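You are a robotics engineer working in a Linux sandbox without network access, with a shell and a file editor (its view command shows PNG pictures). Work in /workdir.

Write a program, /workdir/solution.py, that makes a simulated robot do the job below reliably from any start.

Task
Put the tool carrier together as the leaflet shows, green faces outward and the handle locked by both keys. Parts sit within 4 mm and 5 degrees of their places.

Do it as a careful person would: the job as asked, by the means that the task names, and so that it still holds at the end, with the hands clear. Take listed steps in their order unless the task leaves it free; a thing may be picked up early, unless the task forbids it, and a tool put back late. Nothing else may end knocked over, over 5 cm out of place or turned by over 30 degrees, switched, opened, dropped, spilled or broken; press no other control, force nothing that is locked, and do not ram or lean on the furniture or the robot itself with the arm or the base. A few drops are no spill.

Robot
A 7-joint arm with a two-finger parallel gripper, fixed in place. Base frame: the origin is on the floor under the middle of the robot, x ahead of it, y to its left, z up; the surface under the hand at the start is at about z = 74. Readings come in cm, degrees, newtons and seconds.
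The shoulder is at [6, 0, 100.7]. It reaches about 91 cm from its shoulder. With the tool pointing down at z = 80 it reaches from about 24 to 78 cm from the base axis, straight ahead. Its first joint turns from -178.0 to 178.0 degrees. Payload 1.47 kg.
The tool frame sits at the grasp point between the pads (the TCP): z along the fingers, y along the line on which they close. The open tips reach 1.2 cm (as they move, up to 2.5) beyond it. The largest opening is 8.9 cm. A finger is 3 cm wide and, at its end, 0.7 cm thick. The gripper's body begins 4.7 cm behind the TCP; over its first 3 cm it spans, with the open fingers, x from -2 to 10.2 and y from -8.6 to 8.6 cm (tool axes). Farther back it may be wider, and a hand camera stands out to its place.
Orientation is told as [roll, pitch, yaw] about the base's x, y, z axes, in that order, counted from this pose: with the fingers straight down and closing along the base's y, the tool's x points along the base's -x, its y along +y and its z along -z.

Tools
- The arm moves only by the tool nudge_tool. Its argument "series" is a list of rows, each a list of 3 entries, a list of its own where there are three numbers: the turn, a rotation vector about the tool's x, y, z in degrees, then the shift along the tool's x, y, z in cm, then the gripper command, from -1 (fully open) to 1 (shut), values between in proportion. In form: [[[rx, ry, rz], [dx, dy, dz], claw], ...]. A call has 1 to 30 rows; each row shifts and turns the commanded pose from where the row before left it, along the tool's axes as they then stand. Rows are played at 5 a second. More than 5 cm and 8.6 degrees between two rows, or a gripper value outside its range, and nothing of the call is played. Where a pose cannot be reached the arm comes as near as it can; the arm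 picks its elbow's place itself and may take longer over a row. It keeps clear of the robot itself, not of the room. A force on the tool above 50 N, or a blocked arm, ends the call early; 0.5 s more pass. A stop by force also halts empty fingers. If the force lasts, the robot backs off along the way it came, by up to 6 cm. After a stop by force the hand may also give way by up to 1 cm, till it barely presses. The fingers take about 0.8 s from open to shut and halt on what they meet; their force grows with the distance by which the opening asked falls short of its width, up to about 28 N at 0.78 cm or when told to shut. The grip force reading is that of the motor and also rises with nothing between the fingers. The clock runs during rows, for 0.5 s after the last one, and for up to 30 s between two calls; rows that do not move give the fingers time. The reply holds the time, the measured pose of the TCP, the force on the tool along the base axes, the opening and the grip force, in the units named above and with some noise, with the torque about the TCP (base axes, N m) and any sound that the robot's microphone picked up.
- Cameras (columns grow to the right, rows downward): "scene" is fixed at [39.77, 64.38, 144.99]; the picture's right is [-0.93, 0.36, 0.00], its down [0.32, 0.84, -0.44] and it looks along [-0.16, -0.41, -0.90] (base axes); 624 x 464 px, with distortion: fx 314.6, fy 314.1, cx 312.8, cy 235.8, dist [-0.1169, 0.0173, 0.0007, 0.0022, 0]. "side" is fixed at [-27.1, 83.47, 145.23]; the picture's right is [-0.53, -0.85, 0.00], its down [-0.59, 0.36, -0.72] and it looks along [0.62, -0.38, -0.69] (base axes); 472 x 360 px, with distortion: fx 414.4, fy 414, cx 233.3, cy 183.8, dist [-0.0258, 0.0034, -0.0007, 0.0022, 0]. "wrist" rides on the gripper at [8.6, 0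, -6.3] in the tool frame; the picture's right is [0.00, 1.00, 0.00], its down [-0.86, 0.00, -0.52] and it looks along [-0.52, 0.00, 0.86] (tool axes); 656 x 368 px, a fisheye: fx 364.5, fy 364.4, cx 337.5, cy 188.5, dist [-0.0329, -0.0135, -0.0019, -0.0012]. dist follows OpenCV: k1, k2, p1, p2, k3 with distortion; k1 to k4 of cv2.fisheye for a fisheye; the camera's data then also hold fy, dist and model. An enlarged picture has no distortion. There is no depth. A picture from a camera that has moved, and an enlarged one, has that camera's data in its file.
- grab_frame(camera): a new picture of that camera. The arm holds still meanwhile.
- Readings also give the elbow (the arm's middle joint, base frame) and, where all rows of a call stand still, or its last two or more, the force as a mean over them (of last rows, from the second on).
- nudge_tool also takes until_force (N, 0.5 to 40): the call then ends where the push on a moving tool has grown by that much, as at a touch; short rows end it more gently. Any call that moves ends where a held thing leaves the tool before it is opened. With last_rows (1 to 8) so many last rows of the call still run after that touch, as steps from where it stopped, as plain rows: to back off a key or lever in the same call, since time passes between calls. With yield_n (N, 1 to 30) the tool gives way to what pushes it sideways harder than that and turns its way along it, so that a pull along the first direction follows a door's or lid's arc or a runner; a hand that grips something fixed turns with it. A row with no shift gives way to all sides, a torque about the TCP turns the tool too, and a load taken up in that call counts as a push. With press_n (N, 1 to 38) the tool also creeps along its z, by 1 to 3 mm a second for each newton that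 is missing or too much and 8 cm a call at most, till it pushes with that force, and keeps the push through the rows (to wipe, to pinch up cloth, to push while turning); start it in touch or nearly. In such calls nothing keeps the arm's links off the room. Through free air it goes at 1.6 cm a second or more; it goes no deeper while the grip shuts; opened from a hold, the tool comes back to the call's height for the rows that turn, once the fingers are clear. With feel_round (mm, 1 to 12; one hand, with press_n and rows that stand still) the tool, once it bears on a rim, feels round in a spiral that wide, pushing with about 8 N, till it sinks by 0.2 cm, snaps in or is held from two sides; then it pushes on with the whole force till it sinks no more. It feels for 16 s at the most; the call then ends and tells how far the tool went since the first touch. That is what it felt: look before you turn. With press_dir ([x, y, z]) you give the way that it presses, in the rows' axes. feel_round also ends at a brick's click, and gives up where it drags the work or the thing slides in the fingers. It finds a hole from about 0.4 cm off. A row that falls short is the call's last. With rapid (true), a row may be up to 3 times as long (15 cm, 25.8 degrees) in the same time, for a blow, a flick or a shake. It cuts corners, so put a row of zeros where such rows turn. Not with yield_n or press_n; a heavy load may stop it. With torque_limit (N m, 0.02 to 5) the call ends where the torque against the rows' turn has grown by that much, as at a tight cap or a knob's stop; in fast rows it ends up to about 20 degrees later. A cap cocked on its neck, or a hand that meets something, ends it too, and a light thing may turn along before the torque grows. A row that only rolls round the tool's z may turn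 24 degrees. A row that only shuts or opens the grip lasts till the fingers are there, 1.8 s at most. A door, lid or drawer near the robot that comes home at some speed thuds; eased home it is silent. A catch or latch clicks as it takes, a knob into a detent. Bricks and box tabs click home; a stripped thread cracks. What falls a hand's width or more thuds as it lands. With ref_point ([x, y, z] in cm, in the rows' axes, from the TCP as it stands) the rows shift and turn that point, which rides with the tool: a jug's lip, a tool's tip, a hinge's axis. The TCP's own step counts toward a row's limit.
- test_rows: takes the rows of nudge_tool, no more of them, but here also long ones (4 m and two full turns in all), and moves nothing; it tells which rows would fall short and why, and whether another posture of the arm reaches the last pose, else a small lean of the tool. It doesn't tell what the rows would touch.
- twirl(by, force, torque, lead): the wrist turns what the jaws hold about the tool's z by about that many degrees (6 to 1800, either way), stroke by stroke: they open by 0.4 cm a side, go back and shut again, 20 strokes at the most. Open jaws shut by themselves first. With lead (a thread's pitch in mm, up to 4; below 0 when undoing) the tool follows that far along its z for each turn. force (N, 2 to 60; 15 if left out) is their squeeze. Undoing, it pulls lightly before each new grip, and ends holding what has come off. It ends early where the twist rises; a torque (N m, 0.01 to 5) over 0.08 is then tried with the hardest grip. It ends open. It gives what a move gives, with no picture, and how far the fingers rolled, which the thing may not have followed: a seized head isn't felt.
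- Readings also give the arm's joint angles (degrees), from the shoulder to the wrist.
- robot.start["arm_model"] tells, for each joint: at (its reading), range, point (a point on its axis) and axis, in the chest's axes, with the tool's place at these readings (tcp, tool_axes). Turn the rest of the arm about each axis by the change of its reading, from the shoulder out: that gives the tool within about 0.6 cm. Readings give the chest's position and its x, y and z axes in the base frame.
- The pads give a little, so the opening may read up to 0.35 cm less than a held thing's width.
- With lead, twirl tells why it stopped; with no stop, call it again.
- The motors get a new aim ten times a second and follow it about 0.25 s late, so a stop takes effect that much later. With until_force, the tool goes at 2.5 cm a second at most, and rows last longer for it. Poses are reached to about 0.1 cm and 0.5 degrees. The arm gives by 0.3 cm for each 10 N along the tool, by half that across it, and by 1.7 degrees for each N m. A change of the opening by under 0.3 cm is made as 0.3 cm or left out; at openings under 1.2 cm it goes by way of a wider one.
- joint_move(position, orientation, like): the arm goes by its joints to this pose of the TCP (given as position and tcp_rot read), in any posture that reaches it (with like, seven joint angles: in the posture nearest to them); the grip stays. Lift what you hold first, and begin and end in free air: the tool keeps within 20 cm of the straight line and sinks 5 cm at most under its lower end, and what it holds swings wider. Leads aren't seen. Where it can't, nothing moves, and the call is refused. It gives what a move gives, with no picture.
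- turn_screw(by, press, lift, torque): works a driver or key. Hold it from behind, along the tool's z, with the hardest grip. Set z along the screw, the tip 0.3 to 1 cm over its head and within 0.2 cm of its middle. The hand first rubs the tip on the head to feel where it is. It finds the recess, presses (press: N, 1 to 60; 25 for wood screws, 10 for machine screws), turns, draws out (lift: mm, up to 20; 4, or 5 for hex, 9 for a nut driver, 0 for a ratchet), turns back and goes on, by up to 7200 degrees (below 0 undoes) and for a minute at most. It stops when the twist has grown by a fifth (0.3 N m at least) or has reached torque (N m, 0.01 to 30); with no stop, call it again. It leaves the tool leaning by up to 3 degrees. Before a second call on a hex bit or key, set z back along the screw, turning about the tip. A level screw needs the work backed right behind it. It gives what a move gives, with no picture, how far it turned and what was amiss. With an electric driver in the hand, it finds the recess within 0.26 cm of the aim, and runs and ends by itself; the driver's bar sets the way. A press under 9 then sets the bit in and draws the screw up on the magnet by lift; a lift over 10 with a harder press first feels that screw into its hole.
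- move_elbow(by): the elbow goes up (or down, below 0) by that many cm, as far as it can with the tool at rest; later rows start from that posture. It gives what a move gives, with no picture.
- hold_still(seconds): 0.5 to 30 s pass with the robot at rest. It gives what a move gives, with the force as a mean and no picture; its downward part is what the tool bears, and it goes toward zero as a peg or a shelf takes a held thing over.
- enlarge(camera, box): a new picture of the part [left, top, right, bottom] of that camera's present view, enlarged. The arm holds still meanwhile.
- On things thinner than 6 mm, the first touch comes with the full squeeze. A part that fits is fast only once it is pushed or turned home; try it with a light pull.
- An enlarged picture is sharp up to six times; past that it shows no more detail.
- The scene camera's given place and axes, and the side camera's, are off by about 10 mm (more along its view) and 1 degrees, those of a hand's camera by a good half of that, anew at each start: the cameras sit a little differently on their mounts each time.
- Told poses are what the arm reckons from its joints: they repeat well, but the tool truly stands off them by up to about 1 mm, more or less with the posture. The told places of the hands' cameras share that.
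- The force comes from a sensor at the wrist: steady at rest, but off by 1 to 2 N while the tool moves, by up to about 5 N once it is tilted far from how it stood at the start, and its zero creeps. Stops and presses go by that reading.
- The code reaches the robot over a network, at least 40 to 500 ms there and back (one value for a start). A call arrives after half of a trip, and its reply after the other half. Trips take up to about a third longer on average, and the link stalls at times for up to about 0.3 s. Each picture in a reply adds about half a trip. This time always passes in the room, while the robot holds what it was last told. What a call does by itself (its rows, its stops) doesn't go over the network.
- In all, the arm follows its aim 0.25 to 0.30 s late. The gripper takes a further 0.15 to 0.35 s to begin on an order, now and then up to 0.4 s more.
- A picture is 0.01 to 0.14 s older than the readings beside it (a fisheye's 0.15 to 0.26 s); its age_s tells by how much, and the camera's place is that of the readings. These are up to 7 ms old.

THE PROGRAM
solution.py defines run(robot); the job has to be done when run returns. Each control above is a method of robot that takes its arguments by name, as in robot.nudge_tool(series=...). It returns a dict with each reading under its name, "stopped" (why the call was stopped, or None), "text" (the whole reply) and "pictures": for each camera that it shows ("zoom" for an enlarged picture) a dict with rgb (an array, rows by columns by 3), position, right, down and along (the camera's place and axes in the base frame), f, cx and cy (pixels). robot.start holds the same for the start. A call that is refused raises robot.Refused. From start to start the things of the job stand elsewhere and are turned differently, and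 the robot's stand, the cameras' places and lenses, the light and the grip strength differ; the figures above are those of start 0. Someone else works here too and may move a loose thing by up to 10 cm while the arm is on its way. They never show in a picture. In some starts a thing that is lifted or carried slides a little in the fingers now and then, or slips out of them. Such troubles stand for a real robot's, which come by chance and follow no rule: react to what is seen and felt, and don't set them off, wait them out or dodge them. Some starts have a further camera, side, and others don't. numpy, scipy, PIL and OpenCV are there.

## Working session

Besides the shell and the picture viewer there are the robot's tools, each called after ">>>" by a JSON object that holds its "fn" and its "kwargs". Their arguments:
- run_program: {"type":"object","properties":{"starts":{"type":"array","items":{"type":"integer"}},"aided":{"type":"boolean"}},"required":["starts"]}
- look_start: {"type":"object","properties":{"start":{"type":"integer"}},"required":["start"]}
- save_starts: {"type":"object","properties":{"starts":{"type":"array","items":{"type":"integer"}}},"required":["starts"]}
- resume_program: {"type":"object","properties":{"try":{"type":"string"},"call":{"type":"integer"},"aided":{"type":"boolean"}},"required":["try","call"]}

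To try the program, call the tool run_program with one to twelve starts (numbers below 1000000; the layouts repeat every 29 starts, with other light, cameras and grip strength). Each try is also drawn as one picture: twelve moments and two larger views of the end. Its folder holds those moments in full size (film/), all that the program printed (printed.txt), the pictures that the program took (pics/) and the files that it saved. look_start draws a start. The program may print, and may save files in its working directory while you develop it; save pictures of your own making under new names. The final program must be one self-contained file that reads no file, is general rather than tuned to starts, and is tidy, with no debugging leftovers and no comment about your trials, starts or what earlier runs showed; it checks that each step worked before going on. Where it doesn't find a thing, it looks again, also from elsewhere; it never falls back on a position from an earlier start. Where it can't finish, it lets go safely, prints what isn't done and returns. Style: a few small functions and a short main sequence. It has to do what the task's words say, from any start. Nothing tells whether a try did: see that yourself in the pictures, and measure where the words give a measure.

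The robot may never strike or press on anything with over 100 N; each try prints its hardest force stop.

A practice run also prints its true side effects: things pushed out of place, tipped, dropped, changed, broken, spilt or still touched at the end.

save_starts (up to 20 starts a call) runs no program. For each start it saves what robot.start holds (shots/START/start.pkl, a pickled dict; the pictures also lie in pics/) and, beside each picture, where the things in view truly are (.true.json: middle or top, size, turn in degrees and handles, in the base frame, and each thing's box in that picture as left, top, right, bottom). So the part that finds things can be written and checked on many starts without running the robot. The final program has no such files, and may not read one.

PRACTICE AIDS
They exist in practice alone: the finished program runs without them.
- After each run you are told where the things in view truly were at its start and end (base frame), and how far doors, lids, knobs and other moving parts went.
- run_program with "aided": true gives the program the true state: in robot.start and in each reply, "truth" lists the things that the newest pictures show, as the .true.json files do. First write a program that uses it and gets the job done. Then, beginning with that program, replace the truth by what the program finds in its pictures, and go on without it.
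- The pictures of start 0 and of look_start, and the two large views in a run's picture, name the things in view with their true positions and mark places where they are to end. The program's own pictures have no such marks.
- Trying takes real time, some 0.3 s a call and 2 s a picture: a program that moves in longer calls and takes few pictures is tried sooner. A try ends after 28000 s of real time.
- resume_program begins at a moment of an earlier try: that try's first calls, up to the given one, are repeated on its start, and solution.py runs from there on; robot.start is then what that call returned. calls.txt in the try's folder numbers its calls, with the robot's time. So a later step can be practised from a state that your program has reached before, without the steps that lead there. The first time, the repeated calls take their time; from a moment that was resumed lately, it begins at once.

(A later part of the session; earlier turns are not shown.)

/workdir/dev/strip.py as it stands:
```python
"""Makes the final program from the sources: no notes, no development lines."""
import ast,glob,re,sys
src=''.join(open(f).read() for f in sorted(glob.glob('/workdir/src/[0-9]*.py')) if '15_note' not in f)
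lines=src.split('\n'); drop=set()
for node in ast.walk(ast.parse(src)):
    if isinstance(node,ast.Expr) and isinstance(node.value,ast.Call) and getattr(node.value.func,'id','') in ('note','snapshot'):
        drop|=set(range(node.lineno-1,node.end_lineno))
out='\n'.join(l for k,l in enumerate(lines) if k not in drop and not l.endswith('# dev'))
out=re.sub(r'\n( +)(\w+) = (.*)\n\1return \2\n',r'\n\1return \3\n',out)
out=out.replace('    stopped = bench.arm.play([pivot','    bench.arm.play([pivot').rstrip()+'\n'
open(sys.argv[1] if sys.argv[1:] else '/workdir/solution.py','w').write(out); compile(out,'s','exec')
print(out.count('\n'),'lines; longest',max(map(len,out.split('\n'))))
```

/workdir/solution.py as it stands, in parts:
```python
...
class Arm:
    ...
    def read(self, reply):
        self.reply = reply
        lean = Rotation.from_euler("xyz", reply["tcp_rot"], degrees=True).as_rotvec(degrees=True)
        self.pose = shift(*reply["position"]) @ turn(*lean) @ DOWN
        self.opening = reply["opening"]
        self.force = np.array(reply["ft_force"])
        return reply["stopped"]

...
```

```bash
cd /workdir; cp -r src tmp/src_v12; python3 dev/strip.py; grep -n -i "note\|snapshot\|# dev\|pickle\|open(\|truth\|trial\|start [0-9]" solution.py; grep -n "#" solution.py | cut -c1-150; sed -n '/^# -* handling/,/^def grasp/p' solution.py
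```

```text
2061 lines; longest 131
30:# ---------------------------------------------------------------- poses
87:# ---------------------------------------------------------------- shapes
182:# Every part stands on z = 0, is longest along x and is gripped across y.
217:# The ways in which a part can lie: upright, upside down and flat; and how it stands on end.
267:# ---------------------------------------------------------------- the arm
352:        # The motors leave out the very smallest steps; asking for these again would only make them hunt.
384:# ---------------------------------------------------------------- seeing
393:# What is not of the kit: the first views, with the parts left out, and the cells that have been seen bare.
901:        # Light from the sides tints the table next to them.
976:# ---------------------------------------------------------------- planning
980:# The leaflet's steps: the part, and its place in the carrier's frame.
988:# Per shape: its thickness, the height of the finger tips on it, and the offsets and pitches to choose from.
996:# For a part that lies anyhow: the axis to grip across, the axis to choose a spot along, and these spots.
1001:# How much higher a standing part may be gripped where something lies next to it.
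1004:# How far the bar is from its place when it sets out, and when it balances in the first end.
1007:# A way to take a part: the tool's pose in the part's frame, how the fingers come down, and how the place is turned.
1017:        # Only a steeply pitched hand sees the carrier ahead of the bar.
1359:# ---------------------------------------------------------------- handling
1621:        # A part that stands on end topples at the least jerk.
1760:# ---------------------------------------------------------------- the steps
1873:# Per part, above its seat: the heights of two looks, the last just clear of its guides, and the height where they have it.
1928:# Offsets of the bar's tip, sideways and upwards, that are tried in turn where it catches.
1930:# How far the bar is from its place when it enters the first hole, and the second.
2038:# How often one step may go wrong before the job is given up.
# ---------------------------------------------------------------- handling

TOUR = ([(bearing, 69, 0, 31) for bearing in range(90, -60, -20)] + [(b, 46, -90, 14) for b in (-35, 0, 35, 70)]
        + [(b, 50, 90, 14) for b in (75, 45, 15, -15)])
PADS = np.array([0, 0, 1.5])
AS_TAKEN = np.array([0.08, 0.05, 0.03, 0.1, 0.25, 0.1])
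IN_SLOT = np.array([0.1, 0.1, 0.03, 1.0, 0.3, 0.5])
PLAY = {END: [0.3, 0.3, 0.01, 0.2, 0.02, 2], SLAT: [0.2, 0.2, 0.01, 0.05, 0.02, 1], SIDE: [0.2, 0.2, 0.02, 0.4, 0.05, 1],
        DIVIDER: [0.1, 0.1, 0.02, 0.4, 0.1, 1], HOLDER: [0.1, 0.2, 0.02, 0.2, 0.1, 1], BAR: [0.3, 0.1, 0.05, 0.4, 0.1, 0.5],
        KEY: [0.1, 0.1, 0.05, 1, 1, 2]}
AS_ONE = np.array([0.3, 0.3, 0.02, 0.03, 0.03, 0.6])


class Bench:
    """The arm, and what is known of the things on the table."""

    def __init__(self, robot):
        self.arm = Arm(robot)
        self.mount = np.eye(4)
        self.parts, self.built, self.lost = [], [], []
        self.clutter, self.bare, self.site = np.zeros((0, 3)), None, shift(z=TABLE)
        self.backdrop = Backdrop((), np.zeros(GRID.shape[:2], bool))
        self.held = self.grip = self.as_taken = self.in_hand = self.taken_from = None

    def loose(self, name=None):
        return [p for p in self.parts if p not in self.built and name in (None, p.name)]

    def movable(self):
        return [p for p in self.loose() if p.shape is not STAND]

    def fixed(self):
        return clouds([p for p in self.parts if p not in self.movable()], self.clutter)

    def others(self, part):
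        return [p for p in self.parts if p is not part]

    def points(self, without=None):
        return clouds([p for p in self.parts + self.lost if p not in (self.held, without)], self.clutter)

    def lose(self, part, why):
        """The trouble of a part that has to be sought anew."""
        if part not in self.built:
            self.parts.remove(part)
            self.lost.append(part)
        return Trouble(f"the {part.name} {why}")

    def moved(self, stopped=None):
        """Lets the held part follow the hand; a slip or a stop is a trouble."""
        part = self.held
        if part and self.arm.opening < 0.8 * self.grip.thickness - 0.45:
            self.held, part.pose = None, self.arm.pose @ self.in_hand
            part.pose[2, 3] += TABLE - part.cloud()[:, 2].min()
            raise self.lose(part, "slipped out of the fingers")
        if part:
            part.pose = self.arm.pose @ self.in_hand
        if stopped:
            raise Trouble(stopped)

    def rise(self):
        """Takes the hand high above everything."""
        self.moved(self.arm.go(within_reach(shift(z=max(0, 110 - self.arm.pose[2, 3])) @ self.arm.pose)))

    def travel(self, goal, width=None):
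        """Goes up, round and down, the last bit by feel. Where the arm gets stuck or twisted, it is straightened first."""
        for most in (90 if self.held else 55, 180, 180):
            up, across, down = route(self.arm.pose, goal, self.arm.opening, self.points(), self.held)
            fast = up + up[-1:] * 2 + across + across[-1:] * 2 + [pose for pose in down if pose[2, 3] > TABLE + 20]
            self.moved(self.arm.play(fast, width, rest=2))
            if gap(fast[-1], goal)[0] > 0.01 and gap(self.arm.pose, fast[-1])[0] < 2:
                self.moved(self.arm.go(goal, until_force=10))
            if np.dot(gap(self.arm.pose, goal), [1, 0.2]) < 2 and self.arm.drift() < most:
                return
            self.rise()
            self.arm.straighten()
            self.moved()
        raise Trouble("the arm did not get there")

    def view(self, width=380):
        return View(self.arm.picture(width), self.arm.opening, self.mount)

    def view_of(self, spot, roll, pitch, height):
        self.travel(within_reach(aimed(spot, roll, pitch, height)))
        if self.arm.drift() > 30:
            self.arm.straighten()
        return self.view(460)


def follow_carrier(bench, views):
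    """Fits the carrier as a whole; once its sides hold it together, it may have been pushed some way."""
    frame, options = carrier_frame(bench), []
    for x, y in product((0, -4, 4, -8, 8), (0, -4, 4)) if len(bench.built) > 6 else [(0, 0)]:
        moved = [part.at(frame @ shift(x, y) @ inv(frame) @ part.pose) for part in bench.built]
        refit(moved, frame @ shift(x, y), AS_ONE, [2.4, 2.4, 0, 0, 0, 8], views, bench.loose() + moved)
        options.append((borne_out(moved, views, bench.loose() + moved), moved))
        if options[-1][0] > 0.65:
            break
    for part, copy in zip(bench.built, max(options, key=lambda option: option[0])[1]):
        part.pose = copy.pose


def check_carrier(bench, views):
    """Drops from the built parts those that are no longer in their place, and all that came after them."""
    if bench.built:
        near = facing_views(bench.built[0], views)
        follow_carrier(bench, near)
        settle([([p], p.pose, PLAY[p.shape]) for p in bench.built], near, bench.parts)
        for step, part in enumerate(bench.built):
            if (part.shape is not SLAT or len(bench.built) < 7) and edge_share(part, near, bench.parts) < 0.4:
                del bench.built[step:]


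def close_views(bench, attempt):
    """Views from all round of the spots where parts were lost."""
    spots = []
    for part in reversed(bench.lost):
        if part.shape in missing(bench.parts) and all(norm(part.middle() - spot) > 14 for spot in spots):
            spots.append(np.r_[part.middle()[:2], TABLE + 1])
    return tuple(bench.view_of(spot, roll + 13 * attempt % 30, pitch, 30) for spot in spots[:2]
                 for roll, pitch in ((-130, 10), (-70, 15), (-15, 30), (-15, -5), (40, 15), (100, 10)))


def seek(bench, views, new, attempt):
    """After a trouble: checks the parts that newly seem to stand on the table, and looks closely for those still missing."""
    for part in new:
        bench.parts.remove(part)
        if not in_backdrop(part, views, bench.backdrop):
            bench.parts.append(turned_right(part, views, bench.parts, bench.backdrop))
    close = close_views(bench, attempt)
    find_fallen(views + close, bench.parts, bench.lost, bench.backdrop)


def take_stock(bench, attempt):
    """Tours the table with the wrist camera and finds the kit; each attempt has other viewpoints."""
    bench.rise()
    bench.arm.jaws(FULL_OPEN)
    views = tuple(bench.view_of(around(bearing - 7 * attempt % 11, radius, TABLE)[:3, 3], roll, pitch, 47)
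                  for bearing, radius, roll, pitch in TOUR)
    bench.mount, spots = mount_from_spots(views)
    for view in views:
        view.set_mount(bench.mount)
    check_carrier(bench, views)
    for part in [p for p in bench.loose() if not confirmed(p, views, bench.parts, 0.4 if p.in_stand() else 0.6)]:
        bench.lose(part, "is gone")
    known = list(bench.parts)
    find_standing(views, bench.parts)
    if attempt:
        seek(bench, views, [p for p in bench.parts if p not in known], attempt)
    for part in (p for p in bench.parts if p not in known):
        part.failed_grips = [tool for p in bench.lost if p.shape is part.shape for tool in p.failed_grips]
    bench.lost = [p for p in bench.lost if p.shape in missing(bench.parts)]
    bench.mount = mount_from_edges(views, bench.parts, bench.mount)
    bench.clutter, bench.bare = surroundings(views, bench.parts, spots)
    bench.backdrop = Backdrop(bench.backdrop.views or views * (not missing(bench.parts)), bench.backdrop.bare | (bench.bare > 0))
    for step, (name, _) in enumerate(STEPS):
        if len(bench.built) == step > 0:
            bench.built += [p for p in bench.loose(name) if seated(bench, step, p)][:1]
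    if bench.built:
        inspect(bench)
    elif attempt == 0 and missing(bench.parts):
        raise Trouble("not all parts were found")


def check_there(bench, part, views):
    if edge_share(part, views, bench.parts) < 0.45:
        raise bench.lose(part, "is not where it was")


def sight(bench, part):
    """Measures a part from where the hand is."""
    views = [bench.view()]
    if part.in_stand():
        stand = [p for p in bench.loose() if p.shape is STAND or p.in_stand()]
        settle([(stand, part.pose, AS_ONE), ([part], part.pose, IN_SLOT)], views, bench.parts)
    else:
        settle([([part], shift(*part.middle()), ON_TABLE)], views, bench.parts)
    check_there(bench, part, views)


def grasp(bench, part, grip):
```

```bash
cd /workdir; sed -n '/^def grasp/,/^def push(/p' solution.py; sed -n '/^def slide_bar/,/^def line_up/p;/^def do_step/,$p' solution.py; sed -n '/^class Arm/,/^# -* seeing/p' solution.py
```

```text
def grasp(bench, part, grip):
    """Closes the fingers, which turn and centre the part between them."""
    arm = bench.arm
    arm.jaws(0)
    if abs(arm.opening - grip.thickness + 0.1) > 0.28 + 0.07 * grip.thickness:
        arm.jaws(grip.opening)
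        part.failed_grips.append(arm.pose)
        raise bench.lose(part, "is not in the fingers")
    off = untwist(inv(arm.pose) @ part.pose @ grip.pose) * [1, 0, 1, 0, 1, 0]
    bench.held, bench.grip, bench.taken_from = part, grip, part.pose
    bench.in_hand = bench.as_taken = twist(off) @ inv(grip.pose)


def take(bench, part, grip):
    """Comes down on a part, looking at it twice on the way, and grips it."""
    arm, tool = bench.arm, leaned(part.pose @ grip.pose, grip.lean)
    bench.travel(lookouts(part, tool, grip.opening)[0], grip.opening)
    sight(bench, part)
    tool = leaned(part.pose @ grip.pose, grip.lean)
    bench.moved(arm.go(lookouts(part, tool, grip.opening)[1], 1.5, until_force=10))
    check_there(bench, part, [bench.view()])
    if arm.go(tool, 0.5, until_force=6) and gap(arm.pose, tool)[0] > 0.3:
        part.failed_grips.append(tool)
        raise bench.lose(part, "is in the way of the fingers")
    grasp(bench, part, grip)


def pick(bench, part, grip):
    """Takes a part and lifts it clear."""
    take(bench, part, grip)
    way = part.pose[:3, 2] if upright(part.pose) else np.array([0, 0, 1])
    bench.moved(bench.arm.go(within_reach(shift(*2.5 * way) @ bench.arm.pose), 0.7))


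def measure(bench, margin=15):
    """Measures how the held part sits in the fingers, and where the carrier stands as seen from here.

    A slat or the bar shows too few edges to follow a slide in the fingers. Gives how well the view bears the part out.
    """
    part, views = bench.held, [bench.view()]
    part.pose = bench.arm.pose @ bench.as_taken
    pads = shift(*apply(bench.arm.pose, PADS)) @ turn(z=heading(bench.arm.pose[:, 1]) - 90)
    slack = AS_TAKEN * [1, 1, 1, 1, 1 if upright(bench.taken_from) else 8, 1]
    if part.shape in (SLAT, BAR):
        settle([([part], pads, slack)], views, bench.parts)
    else:
        slide = 1.5 if part.shape in LOPSIDED else 0.6
        refit([part], pads, slack, [0.5 * (part.shape is not KEY), 0, slide, 0, 8, 0], views, bench.parts, 0.2 - slide, margin)
    if bench.built:
        dragged = 3.0 if part.shape is BAR else 0.8
        refit(bench.built, carrier_frame(bench), AS_ONE, [dragged, 0.8, 0, 0, 0, 2.5], views, bench.parts)
    bench.in_hand = inv(bench.arm.pose) @ part.pose
    if borne_out(bench.built, views, bench.parts) < 0.35:
        raise Trouble("the carrier is not where it was")
    return likeness(part, views, bench.parts)


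def bring(bench, pose, step=3.5, **guard):
    """Moves the held part to a pose."""
    bench.moved(bench.arm.go(pose @ inv(bench.in_hand), step, **guard))


def wriggle(bench, pose, sway):
    """Sways the held part from side to side while easing it down."""
    moves = [pose[:3, :3] @ [sway * np.sin(6 * np.pi * t), sway * np.sin(4 * np.pi * t), -0.35 * t]
             for t in np.arange(1, 25) / 24]
    bench.arm.play([shift(*move) @ bench.arm.pose for move in moves], until_force=9)
    bench.moved()


def lower(bench, pose, step=0.15, sways=(0.12, 0.22)):
    """Lowers the held part to a pose, wriggling it where it catches; gives the height by which it falls short."""
    for sway in (*sways, None):
        bench.arm.go(pose @ inv(bench.in_hand), step, until_force=3)
        bench.moved()
        short = bench.held.pose[2, 3] - pose[2, 3]
        if short < 0.3 or sway is None:
            return short
        wriggle(bench, pose, sway)


def let_go(bench, rise):
    arm, part = bench.arm, bench.held
    if upward(part.pose)[0]:
        # A part that stands on end topples at the least jerk.
        for width in arm.opening + np.array([-0.17, 0.17, 0.55]):
            arm.jaws(width)
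    arm.jaws(min(bench.grip.opening, bench.grip.thickness + (0.6 if upright(bench.taken_from) else 1.2)))
    bench.held = None
    bench.moved(arm.go(backed_off(arm.pose, part, 2), 0.7, rest=0))
    bench.moved(arm.go(within_reach(backed_off(arm.pose, part, rise)), 1.5))


def set_down(bench, place):
    """Puts the held part down on the table, or in the stand."""
    slot = 1.5 * bench.held.at(place).in_stand()
    bench.travel(shift(z=4.5) @ place @ inv(bench.in_hand))
    measure(bench)
    bring(bench, shift(z=1.5 + slot) @ place, 0.5, until_force=8)
    bring(bench, shift(z=0.8 + slot) @ place)
    if lower(bench, shift(z=-0.1) @ place, sways=(0.12, 0.22) if slot else ()) > 1.2:
        raise Trouble(f"the {bench.held.name} did not come down")
    bench.held.pose = place
    let_go(bench, 3 if upright(place) else 8.5)


def withdraw(bench):
    """Draws the held part out of the carrier, or the empty hand away. A bar that is half in is left balanced."""
    arm, part = bench.arm, bench.held
    if part and part.shape is BAR and upright(bench.taken_from) and abs(part.pose[2, 3] - seat(bench, len(bench.built))[2, 3]) < 1:
        back = np.sign(bench.grip.pose[0, 3]) * part.pose[:3, 0]
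        short = (part.middle() - carrier_frame(bench)[:3, 3]) @ back
        half_in = abs(bench.grip.pose[0, 3]) > BALANCE
        if short < SLIDE + 1:
            bench.moved(arm.go(shift(*((BALANCE if half_in else SLIDE + 1) - short) * back) @ arm.pose, 0.5))
        if half_in:
            let_go(bench, 1)
    bench.moved(arm.go(within_reach(shift(z=4.5) @ arm.pose), 0.5))


def parking(bench, part, held=None):
    """A place for a part, for a key in the stand, and the grip to take it there; None for both if the hand has no room."""
    others = bench.others(bench.held or part)
    holes = [p for p in stand_contents(bench.parts) if p.shape is part.shape is KEY and (held or not part.in_stand())]
    for hole in (p.pose for p in holes if not any(overlap(p, other) for other in others)):
        ways = [held._replace(cost=0)] * int(lands(KEY, held.pose, hole)) if held else None
        grip = best_grip(part, hole, clouds(others, bench.clutter), ways)
        if grip.cost < 10:
            return hole @ grip.flip, grip
    return choose_parking(part, carrier_frame(bench), others, bench.clutter, bench.bare, held)[1:]


def free_hand(bench):
    """Puts a held part aside, or else down where it is, and takes the hand away."""
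    with suppress(Exception):
        withdraw(bench)
        if bench.held:
            place = parking(bench, bench.held.at(bench.taken_from), bench.grip)[0]
            set_down(bench, bench.taken_from if place is None else place)
    with suppress(Exception):
        if bench.held:
            bench.arm.go(shift(z=TABLE - bench.held.cloud()[:, 2].min() - 1) @ bench.arm.pose, 0.4, until_force=3)
            let_go(bench, 5)
        bench.rise()


def push(bench, part):
def slide_bar(bench, back, length, aside, gently):
    """Shifts the held bar aside and slides it on by this length; tells whether something holds it back."""
    arm, before = bench.arm, bench.arm.force
    aim = shift(*aside - back * (aside @ back + 0.12 * np.sign(length))) @ arm.aim
    goal = shift(*-back * (length + (aim - arm.pose)[:3, 3] @ back)) @ aim
    stopped = arm.play([aim] + line(aim, goal, 0.1 if gently else 0.3), rest=3, until_force=2.2 if gently else 5)
    bench.moved()
    return bool(stopped) or (arm.force - before) @ back > 1.2


def wobble_bar(bench, back, length):
    """Eases the held bar on by this length while its tip wanders round in the mouth of a hole."""
    pivot = shift(*bench.held.middle() + 6 * back) @ turn(z=heading(back))
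    moves = [twist([-length * t, 0, 0, 0, 0.9 * np.sin(6 * np.pi * t), 0.9 * np.sin(8 * np.pi * t)])
             for t in np.arange(1, 28) / 27]
    bench.arm.play([pivot @ move @ inv(pivot) @ bench.arm.pose for move in moves], rest=3, until_force=7)
    bench.moved()


def line_up(bench, home, short, offset, push):
def do_step(bench, step):
    """Does one step of the leaflet and checks it."""
    name = STEPS[step][0]
    if len(bench.loose(name)) < 1 + (step == 0):
        raise Trouble(f"the {name} was not found")
    if step > 1:
        clear_site(bench, name)
    if step == 2:
        true_end(bench, ROOM, 0.2)
    if step == 5:
        true_end(bench, 0.0, 0.13)
    if name == "side":
        push_slat(bench, np.sign(STEPS[step][1][1, 3]))
    {"end": stand_end, "handle bar": thread_bar}.get(name, drop_in)(bench, step)
    inspect(bench)


# How often one step may go wrong before the job is given up.
PATIENCE = 6


def assemble(bench):
    """Goes through the leaflet; whatever goes wrong, it frees the hand, takes stock anew and carries on."""
    setbacks = np.zeros(len(STEPS) + 1, int)
    while setbacks.max() < PATIENCE:
        try:
            take_stock(bench, setbacks.sum())
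            while len(bench.built) < len(STEPS):
                do_step(bench, len(bench.built))
            return
        except Exception as trouble:
            print(f"Step {len(bench.built) + 1}: {trouble}.")
            setbacks[len(bench.built)] += 1
            free_hand(bench)


def run(robot):
    bench = Bench(robot)
    assemble(bench)
    left = [name for name, _ in STEPS[len(bench.built):]]
    print("Not done: " + ", ".join(left) if left else "The tool carrier is together and its handle is locked.")
class Arm:
    """Plays poses as rows and keeps the latest readings."""

    def __init__(self, robot):
        self.robot = robot
        self.width = FULL_OPEN
        self.read(robot.start)
        self.aim = self.pose

    def read(self, reply):
        self.reply = reply
        lean = Rotation.from_euler("xyz", reply["tcp_rot"], degrees=True).as_rotvec(degrees=True)
        self.pose = shift(*reply["position"]) @ turn(*lean) @ DOWN
        self.opening = reply["opening"]
        self.force = np.array(reply["ft_force"])
        return reply["stopped"]

    def play(self, poses, width=None, rest=1, **guard):
        """Runs through the poses; gives the reason if the robot stopped early."""
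        self.width = self.width if width is None else width
        claw = float(np.clip(1 - 2 * self.width / FULL_OPEN, -1, 1))
        poses = [self.aim] + list(poses)
        steps = [untwist(inv(a) @ b) for a, b in zip(poses, poses[1:])] + [np.zeros(6)] * rest
        rows = [[v[3:].tolist(), v[:3].tolist(), claw] for v in steps]
        for k in range(0, len(rows), 30):
            stopped = self.read(self.robot.nudge_tool(series=rows[k:k + 30], **guard))
            if stopped or "out of reach" in self.reply["text"]:
                break
        # The motors leave out the very smallest steps; asking for these again would only make them hunt.
        way, spin = untwist(inv(self.pose) @ poses[-1]).reshape(2, 3)
        self.aim = self.pose @ shift(*unit(way) * min(norm(way) / 2, 0.04)) @ turn(*unit(spin) * min(norm(spin), 0.28))
        return stopped

    def go(self, goal, step=3.5, **options):
        return self.play(line(self.pose, goal, step), **options)

    def jaws(self, width):
        self.play([], width)

    def drift(self):
        """How far the upper arm has twisted; it does so by itself, above all with the hand near the shoulder."""
        return abs(self.reply["joint angles"][2])

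    def straighten(self):
        """Brings the arm by its joints into its plain posture. The hand must be well clear of things."""
        bearing, _, _, roll = polar(self.pose)[:4]
        for pose in (self.pose, unpolar([bearing, 50, 120, np.clip(roll, -150, 150), 0, 0])):
            angles = Rotation.from_matrix((pose @ DOWN)[:3, :3]).as_euler("xyz", degrees=True)
            with suppress(self.robot.Refused):
                self.read(self.robot.joint_move(position=pose[:3, 3].tolist(), orientation=angles.tolist(),
                                                like=[bearing, 20, 0, 90, 0, 70, -roll]))
                break
        self.aim = self.pose

    def picture(self, width):
        """The middle of the wrist camera's view, this many pixels wide and free of distortion."""
        box = [337 - width // 2, 0, 337 + width // 2, 368]
        return self.robot.enlarge(camera="wrist", box=box)["pictures"]["zoom"]


# ---------------------------------------------------------------- seeing
```

```bash
cd /workdir && wc -l solution.py && python3 -c "import ast;ast.parse(open('solution.py').read());print('ok')" && grep -n "open(\|pickle\|note(" solution.py | head; md5sum solution.py; ls
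```

```text
2061 solution.py
ok
fc4e338fcbcbedc9337ca0361a51674e  solution.py
__pycache__
dev
pics
runs
shots
solution.py
src
start0
tmp
```

>>> {"fn": "run_program", "kwargs": {"starts": [78,79,80,81,82]}}

```text
start 78: the program ran to its end; ended at 966 s after 443 calls; force stops 0; side effects: none; picture: runs/063_start78/film.png
truly, at the start (base frame, cm): carrier end middle [41.2, 54.0, 81.5], turned -42.0 degrees; carrier end middle [69.0, 31.6, 81.5], turned -119.0 degrees; floor slat middle [52.1, 21.9, 74.7], turned 66.0 degrees; floor slat middle [56.8, 45.1, 74.7], turned -4.0 degrees; floor slat middle [64.1, 14.5, 74.7], turned 34.0 degrees; carrier side middle [25.0, 58.8, 77.2], turned 37.0 degrees; carrier divider middle [29.8, 38.5, 76.4], turned 37.0 degrees; handle key middle [35.1, 31.5, 77.3], turned 37.0 degrees; carrier side middle [19.3, 63.5, 77.2], turned -137.0 degrees; carrier divider middle [33.6, 41.4, 76.4], turned 37.0 degrees; handle key middle [38.9, 34.4, 77.3], turned 37.0 degrees; bit holder middle [46.4, 31.5, 74.8], turned 57.0 degrees; handle bar middle [27.8, 52.5, 75.1], turned 48.0 degrees; walnut rail middle [71.6, 8.6, 74.9], turned 44.0 degrees
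truly, at the end (base frame, cm): carrier end middle [61.4, 35.0, 81.5], turned -84.0 degrees; carrier end middle [63.1, 17.9, 81.5], turned 96.0 degrees; floor slat middle [62.3, 26.4, 75.9], turned 95.0 degrees; floor slat middle [59.3, 26.2, 75.9], turned 95.0 degrees; floor slat middle [65.3, 26.7, 75.9], turned -85.0 degrees; carrier side middle [67.4, 26.9, 77.2], turned 96.0 degrees; carrier divider middle [62.6, 23.1, 78.5], turned 96.0 degrees; handle key middle [63.2, 16.0, 87.5], turned -84.0 degrees; carrier side middle [57.0, 25.9, 77.2], turned -84.0 degrees; carrier divider middle [61.9, 29.8, 78.5], turned 96.0 degrees; handle key middle [61.3, 36.9, 87.5], turned -85.0 degrees; bit holder middle [62.2, 26.4, 80.0], turned 96.0 degrees; handle bar middle [62.2, 26.5, 86.8], turned 95.0 degrees; walnut rail middle [71.6, 8.6, 74.9], turned 44.0 degrees; soccer ball middle [83.3, 43.4, 84.2], turned -71.0 degrees; walnut rail middle [77.2, 3.0, 74.9], turned 46.0 degrees
The tool carrier is together and its handle is locked.

start 79: the program ran to its end; ended at 1288 s after 522 calls; force stops 0; side effects: none; picture: runs/063_start79/film.png
truly, at the start (base frame, cm): carrier end middle [52.8, 25.2, 81.5], turned -106.0 degrees; carrier end middle [57.4, -13.9, 81.5], turned -154.0 degrees; floor slat middle [59.7, 14.8, 74.7], turned 174.0 degrees; floor slat middle [42.5, -0.1, 74.7], turned 29.0 degrees; floor slat middle [42.0, -13.1, 74.7], turned -8.0 degrees; carrier side middle [41.3, 38.2, 77.2], turned 4.0 degrees; carrier divider middle [37.2, 26.1, 76.4], turned 0.0 degrees; handle key middle [37.1, 17.3, 77.3], turned 0.0 degrees; carrier side middle [42.2, 43.4, 77.2], turned -178.0 degrees; carrier divider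 middle [42.0, 26.1, 76.4], turned 0.0 degrees; handle key middle [41.9, 17.3, 77.3], turned 0.0 degrees; bit holder middle [61.4, -0.5, 74.8], turned 163.0 degrees; handle bar middle [52.8, 48.9, 75.1], turned 9.0 degrees; slotted stand middle [39.6, 23.7, 74.9], turned -90.0 degrees
truly, at the end (base frame, cm): carrier end middle [45.1, -0.3, 81.5], turned -94.0 degrees; carrier end middle [44.1, -17.5, 81.5], turned 87.0 degrees; floor slat middle [44.7, -9.0, 75.9], turned 86.0 degrees; floor slat middle [41.7, -8.7, 75.9], turned 86.0 degrees; floor slat middle [47.7, -9.1, 75.9], turned -94.0 degrees; carrier side middle [49.9, -9.2, 77.2], turned 86.0 degrees; carrier divider middle [44.5, -12.3, 78.5], turned 87.0 degrees; handle key middle [44.0, -19.4, 87.5], turned -93.0 degrees; carrier side middle [39.4, -8.6, 77.2], turned -94.0 degrees; carrier divider middle [44.8, -5.5, 78.5], turned 87.0 degrees; handle key middle [45.3, 1.5, 87.5], turned -93.0 degrees; bit holder middle [44.6, -8.9, 80.0], turned -92.0 degrees; handle bar middle [44.7, -8.9, 86.8], turned 87.0 degrees; walnut rail middle [41.7, -29.5, 74.9], turned -1.0 degrees; walnut rail middle [41.7, -37.5, 74.9], turned 1.0 degrees; walnut rail middle [57.7, -37.5, 74.9], turned -89.0 degrees
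Step 1: the slat is not where it was.
The tool carrier is together and its handle is locked.

start 80: the program ran to its end; ended at 1032 s after 453 calls; force stops 0; side effects: none; picture: runs/063_start80/film.png
truly, at the start (base frame, cm): carrier end middle [47.9, 24.0, 81.5], turned -68.0 degrees; carrier end middle [59.1, -3.6, 81.5], turned -177.0 degrees; floor slat middle [38.3, -5.4, 74.7], turned -1.0 degrees; floor slat middle [45.1, -13.1, 74.7], turned -4.0 degrees; floor slat middle [49.1, -26.8, 74.7], turned 3.0 degrees; carrier side middle [42.1, 35.4, 77.2], turned 1.0 degrees; carrier divider middle [32.7, 9.7, 76.4], turned -3.0 degrees; handle key middle [32.3, 0.9, 77.3], turned -3.0 degrees; carrier side middle [52.1, 41.6, 77.2], turned -179.0 degrees; carrier divider middle [37.5, 9.4, 76.4], turned -3.0 degrees; handle key middle [37.1, 0.6, 77.3], turned -3.0 degrees; bit holder middle [52.1, 11.4, 74.8], turned 129.0 degrees; handle bar middle [51.8, 46.3, 75.1], turned 176.0 degrees; slotted stand middle [35.0, 7.2, 74.9], turned -93.0 degrees
truly, at the end (base frame, cm): carrier end middle [50.7, 31.8, 81.5], turned -89.0 degrees; carrier end middle [50.9, 14.6, 81.5], turned 91.0 degrees; floor slat middle [47.7, 23.1, 75.9], turned 91.0 degrees; floor slat middle [53.9, 23.2, 75.9], turned 91.0 degrees; floor slat middle [50.8, 23.2, 75.9], turned -89.0 degrees; carrier side middle [56.0, 23.3, 77.2], turned 91.0 degrees; carrier divider middle [50.9, 19.8, 78.5], turned -89.0 degrees; handle key middle [50.7, 33.6, 87.5], turned -89.0 degrees; carrier side middle [45.6, 23.1, 77.2], turned -89.0 degrees; carrier divider middle [50.8, 26.6, 78.5], turned 91.0 degrees; handle key middle [50.9, 12.7, 87.5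], turned 91.0 degrees; bit holder middle [50.9, 23.2, 80.0], turned 91.0 degrees; handle bar middle [50.8, 23.2, 86.8], turned -90.0 degrees; slotted stand middle [35.0, 7.2, 74.9], turned -93.0 degrees; carrier leaflet middle [75.5, 9.9, 87.3], turned -94.0 degrees
The tool carrier is together and its handle is locked.

start 81: the program ran to its end; ended at 998 s after 404 calls; force stops 0; side effects: none; picture: runs/063_start81/film.png
truly, at the start (base frame, cm): carrier end middle [27.1, 59.7, 81.5], turned -43.0 degrees; carrier end middle [52.2, 35.2, 81.5], turned -151.0 degrees; floor slat middle [32.1, 42.9, 74.7], turned -46.0 degrees; floor slat middle [26.8, 31.2, 74.7], turned -53.0 degrees; floor slat middle [44.2, 17.3, 74.7], turned 21.0 degrees; carrier side middle [7.3, 59.5, 77.2], turned 34.0 degrees; carrier divider middle [11.9, 48.1, 76.4], turned 43.0 degrees; handle key middle [17.9, 41.6, 77.3], turned 43.0 degrees; carrier side middle [12.4, 73.9, 77.2], turned -126.0 degrees; carrier divider middle [15.5, 51.3, 76.4], turned 43.0 degrees; handle key middle [21.4, 44.8, 77.3], turned 43.0 degrees; bit holder middle [47.8, 50.2, 74.8], turned 45.0 degrees; handle bar middle [5.5, 77.6, 75.1], turned -138.0 degrees; slotted stand middle [15.3, 47.9, 74.9], turned -47.0 degrees
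truly, at the end (base frame, cm): carrier end middle [44.3, 28.2, 81.5], turned 126.0 degrees; carrier end middle [34.1, 42.1, 81.5], turned -54.0 degrees; floor slat middle [39.3, 35.2, 75.9], turned 126.0 degrees; floor slat middle [41.7, 37.0, 75.9], turned -54.0 degrees; floor slat middle [36.9, 33.5, 75.9], turned -54.0 degrees; carrier side middle [43.4, 38.3, 77.2], turned 126.0 degrees; carrier divider middle [41.2, 32.5, 78.5], turned 127.0 degrees; handle key middle [45.5, 26.7, 87.5], turned -54.0 degrees; carrier side middle [35.0, 32.1, 77.2], turned -54.0 degrees; carrier divider middle [37.2, 37.9, 78.5], turned 126.0 degrees; handle key middle [33.1, 43.6, 87.5], turned -54.0 degrees; bit holder middle [39.2, 35.2, 80.0], turned 126.0 degrees; handle bar middle [39.2, 35.2, 86.8], turned -54.0 degrees; walnut rail middle [53.9, 12.1, 74.9], turned 44.0 degrees; soccer ball middle [70.7, 41.6, 84.2], turned -68.0 degrees; slotted stand middle [15.3, 47.9, 74.9], turned -47.0 degrees
The tool carrier is together and its handle is locked.

start 82: the program ran to its end; ended at 1291 s after 542 calls; force stops 0; side effects: none; picture: runs/063_start82/film.png
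truly, at the start (base frame, cm): carrier end middle [25.2, 59.3, 81.5], turned -54.0 degrees; carrier end middle [47.6, 37.7, 81.5], turned -130.0 degrees; floor slat middle [35.6, 30.2, 74.7], turned 42.0 degrees; floor slat middle [34.5, 49.5, 74.7], turned -21.0 degrees; floor slat middle [48.6, 22.2, 74.7], turned 52.0 degrees; carrier side middle [19.4, 67.0, 77.2], turned 51.0 degrees; carrier divider middle [13.3, 41.5, 76.4], turned 34.0 degrees; handle key middle [18.3, 34.3, 77.3], turned 34.0 degrees; carrier side middle [13.2, 68.7, 77.2], turned -143.0 degrees; carrier divider middle [17.3, 44.3, 76.4], turned 34.0 degrees; handle key middle [22.3, 37.0, 77.3], turned 34.0 degrees; bit holder middle [25.6, 30.5, 74.8], turned 68.0 degrees; handle bar middle [11.9, 80.7, 75.1], turned 58.0 degrees; walnut rail middle [53.9, 12.1, 74.9], turned 44.0 degrees; walnut rail middle [59.6, 6.5, 74.9], turned 46.0 degrees; soccer ball middle [67.7, 43.8, 84.2], turned -63.0 degrees
truly, at the end (base frame, cm): carrier end middle [28.4, 56.2, 81.5], turned -50.0 degrees; carrier end middle [39.2, 42.8, 81.5], turned 130.0 degrees; floor slat middle [36.1, 51.5, 75.9], turned -51.0 degrees; floor slat middle [31.5, 47.5, 75.9], turned 129.0 degrees; floor slat middle [33.8, 49.5, 75.9], turned -51.0 degrees; carrier side middle [29.8, 46.1, 77.2], turned -51.0 degrees; carrier divider middle [31.6, 52.1, 78.5], turned 130.0 degrees; handle key middle [40.3, 41.3, 87.5], turned -50.0 degrees; carrier side middle [37.8, 52.9, 77.2], turned 129.0 degrees; carrier divider middle [35.9, 46.8, 78.5], turned -50.0 degrees; handle key middle [27.2, 57.6, 87.5], turned -51.0 degrees; bit holder middle [33.7, 49.5, 80.0], turned 129.0 degrees; handle bar middle [33.8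, 49.5, 86.8], turned 129.0 degrees; slotted stand middle [16.7, 40.9, 74.9], turned -55.0 degrees; carrier leaflet middle [50.8, 73.7, 87.3], turned -51.0 degrees; soccer ball middle [67.7, 43.8, 84.2], turned -63.0 degrees
Step 13: the key does not sit in its place.
The tool carrier is together and its handle is locked.
```

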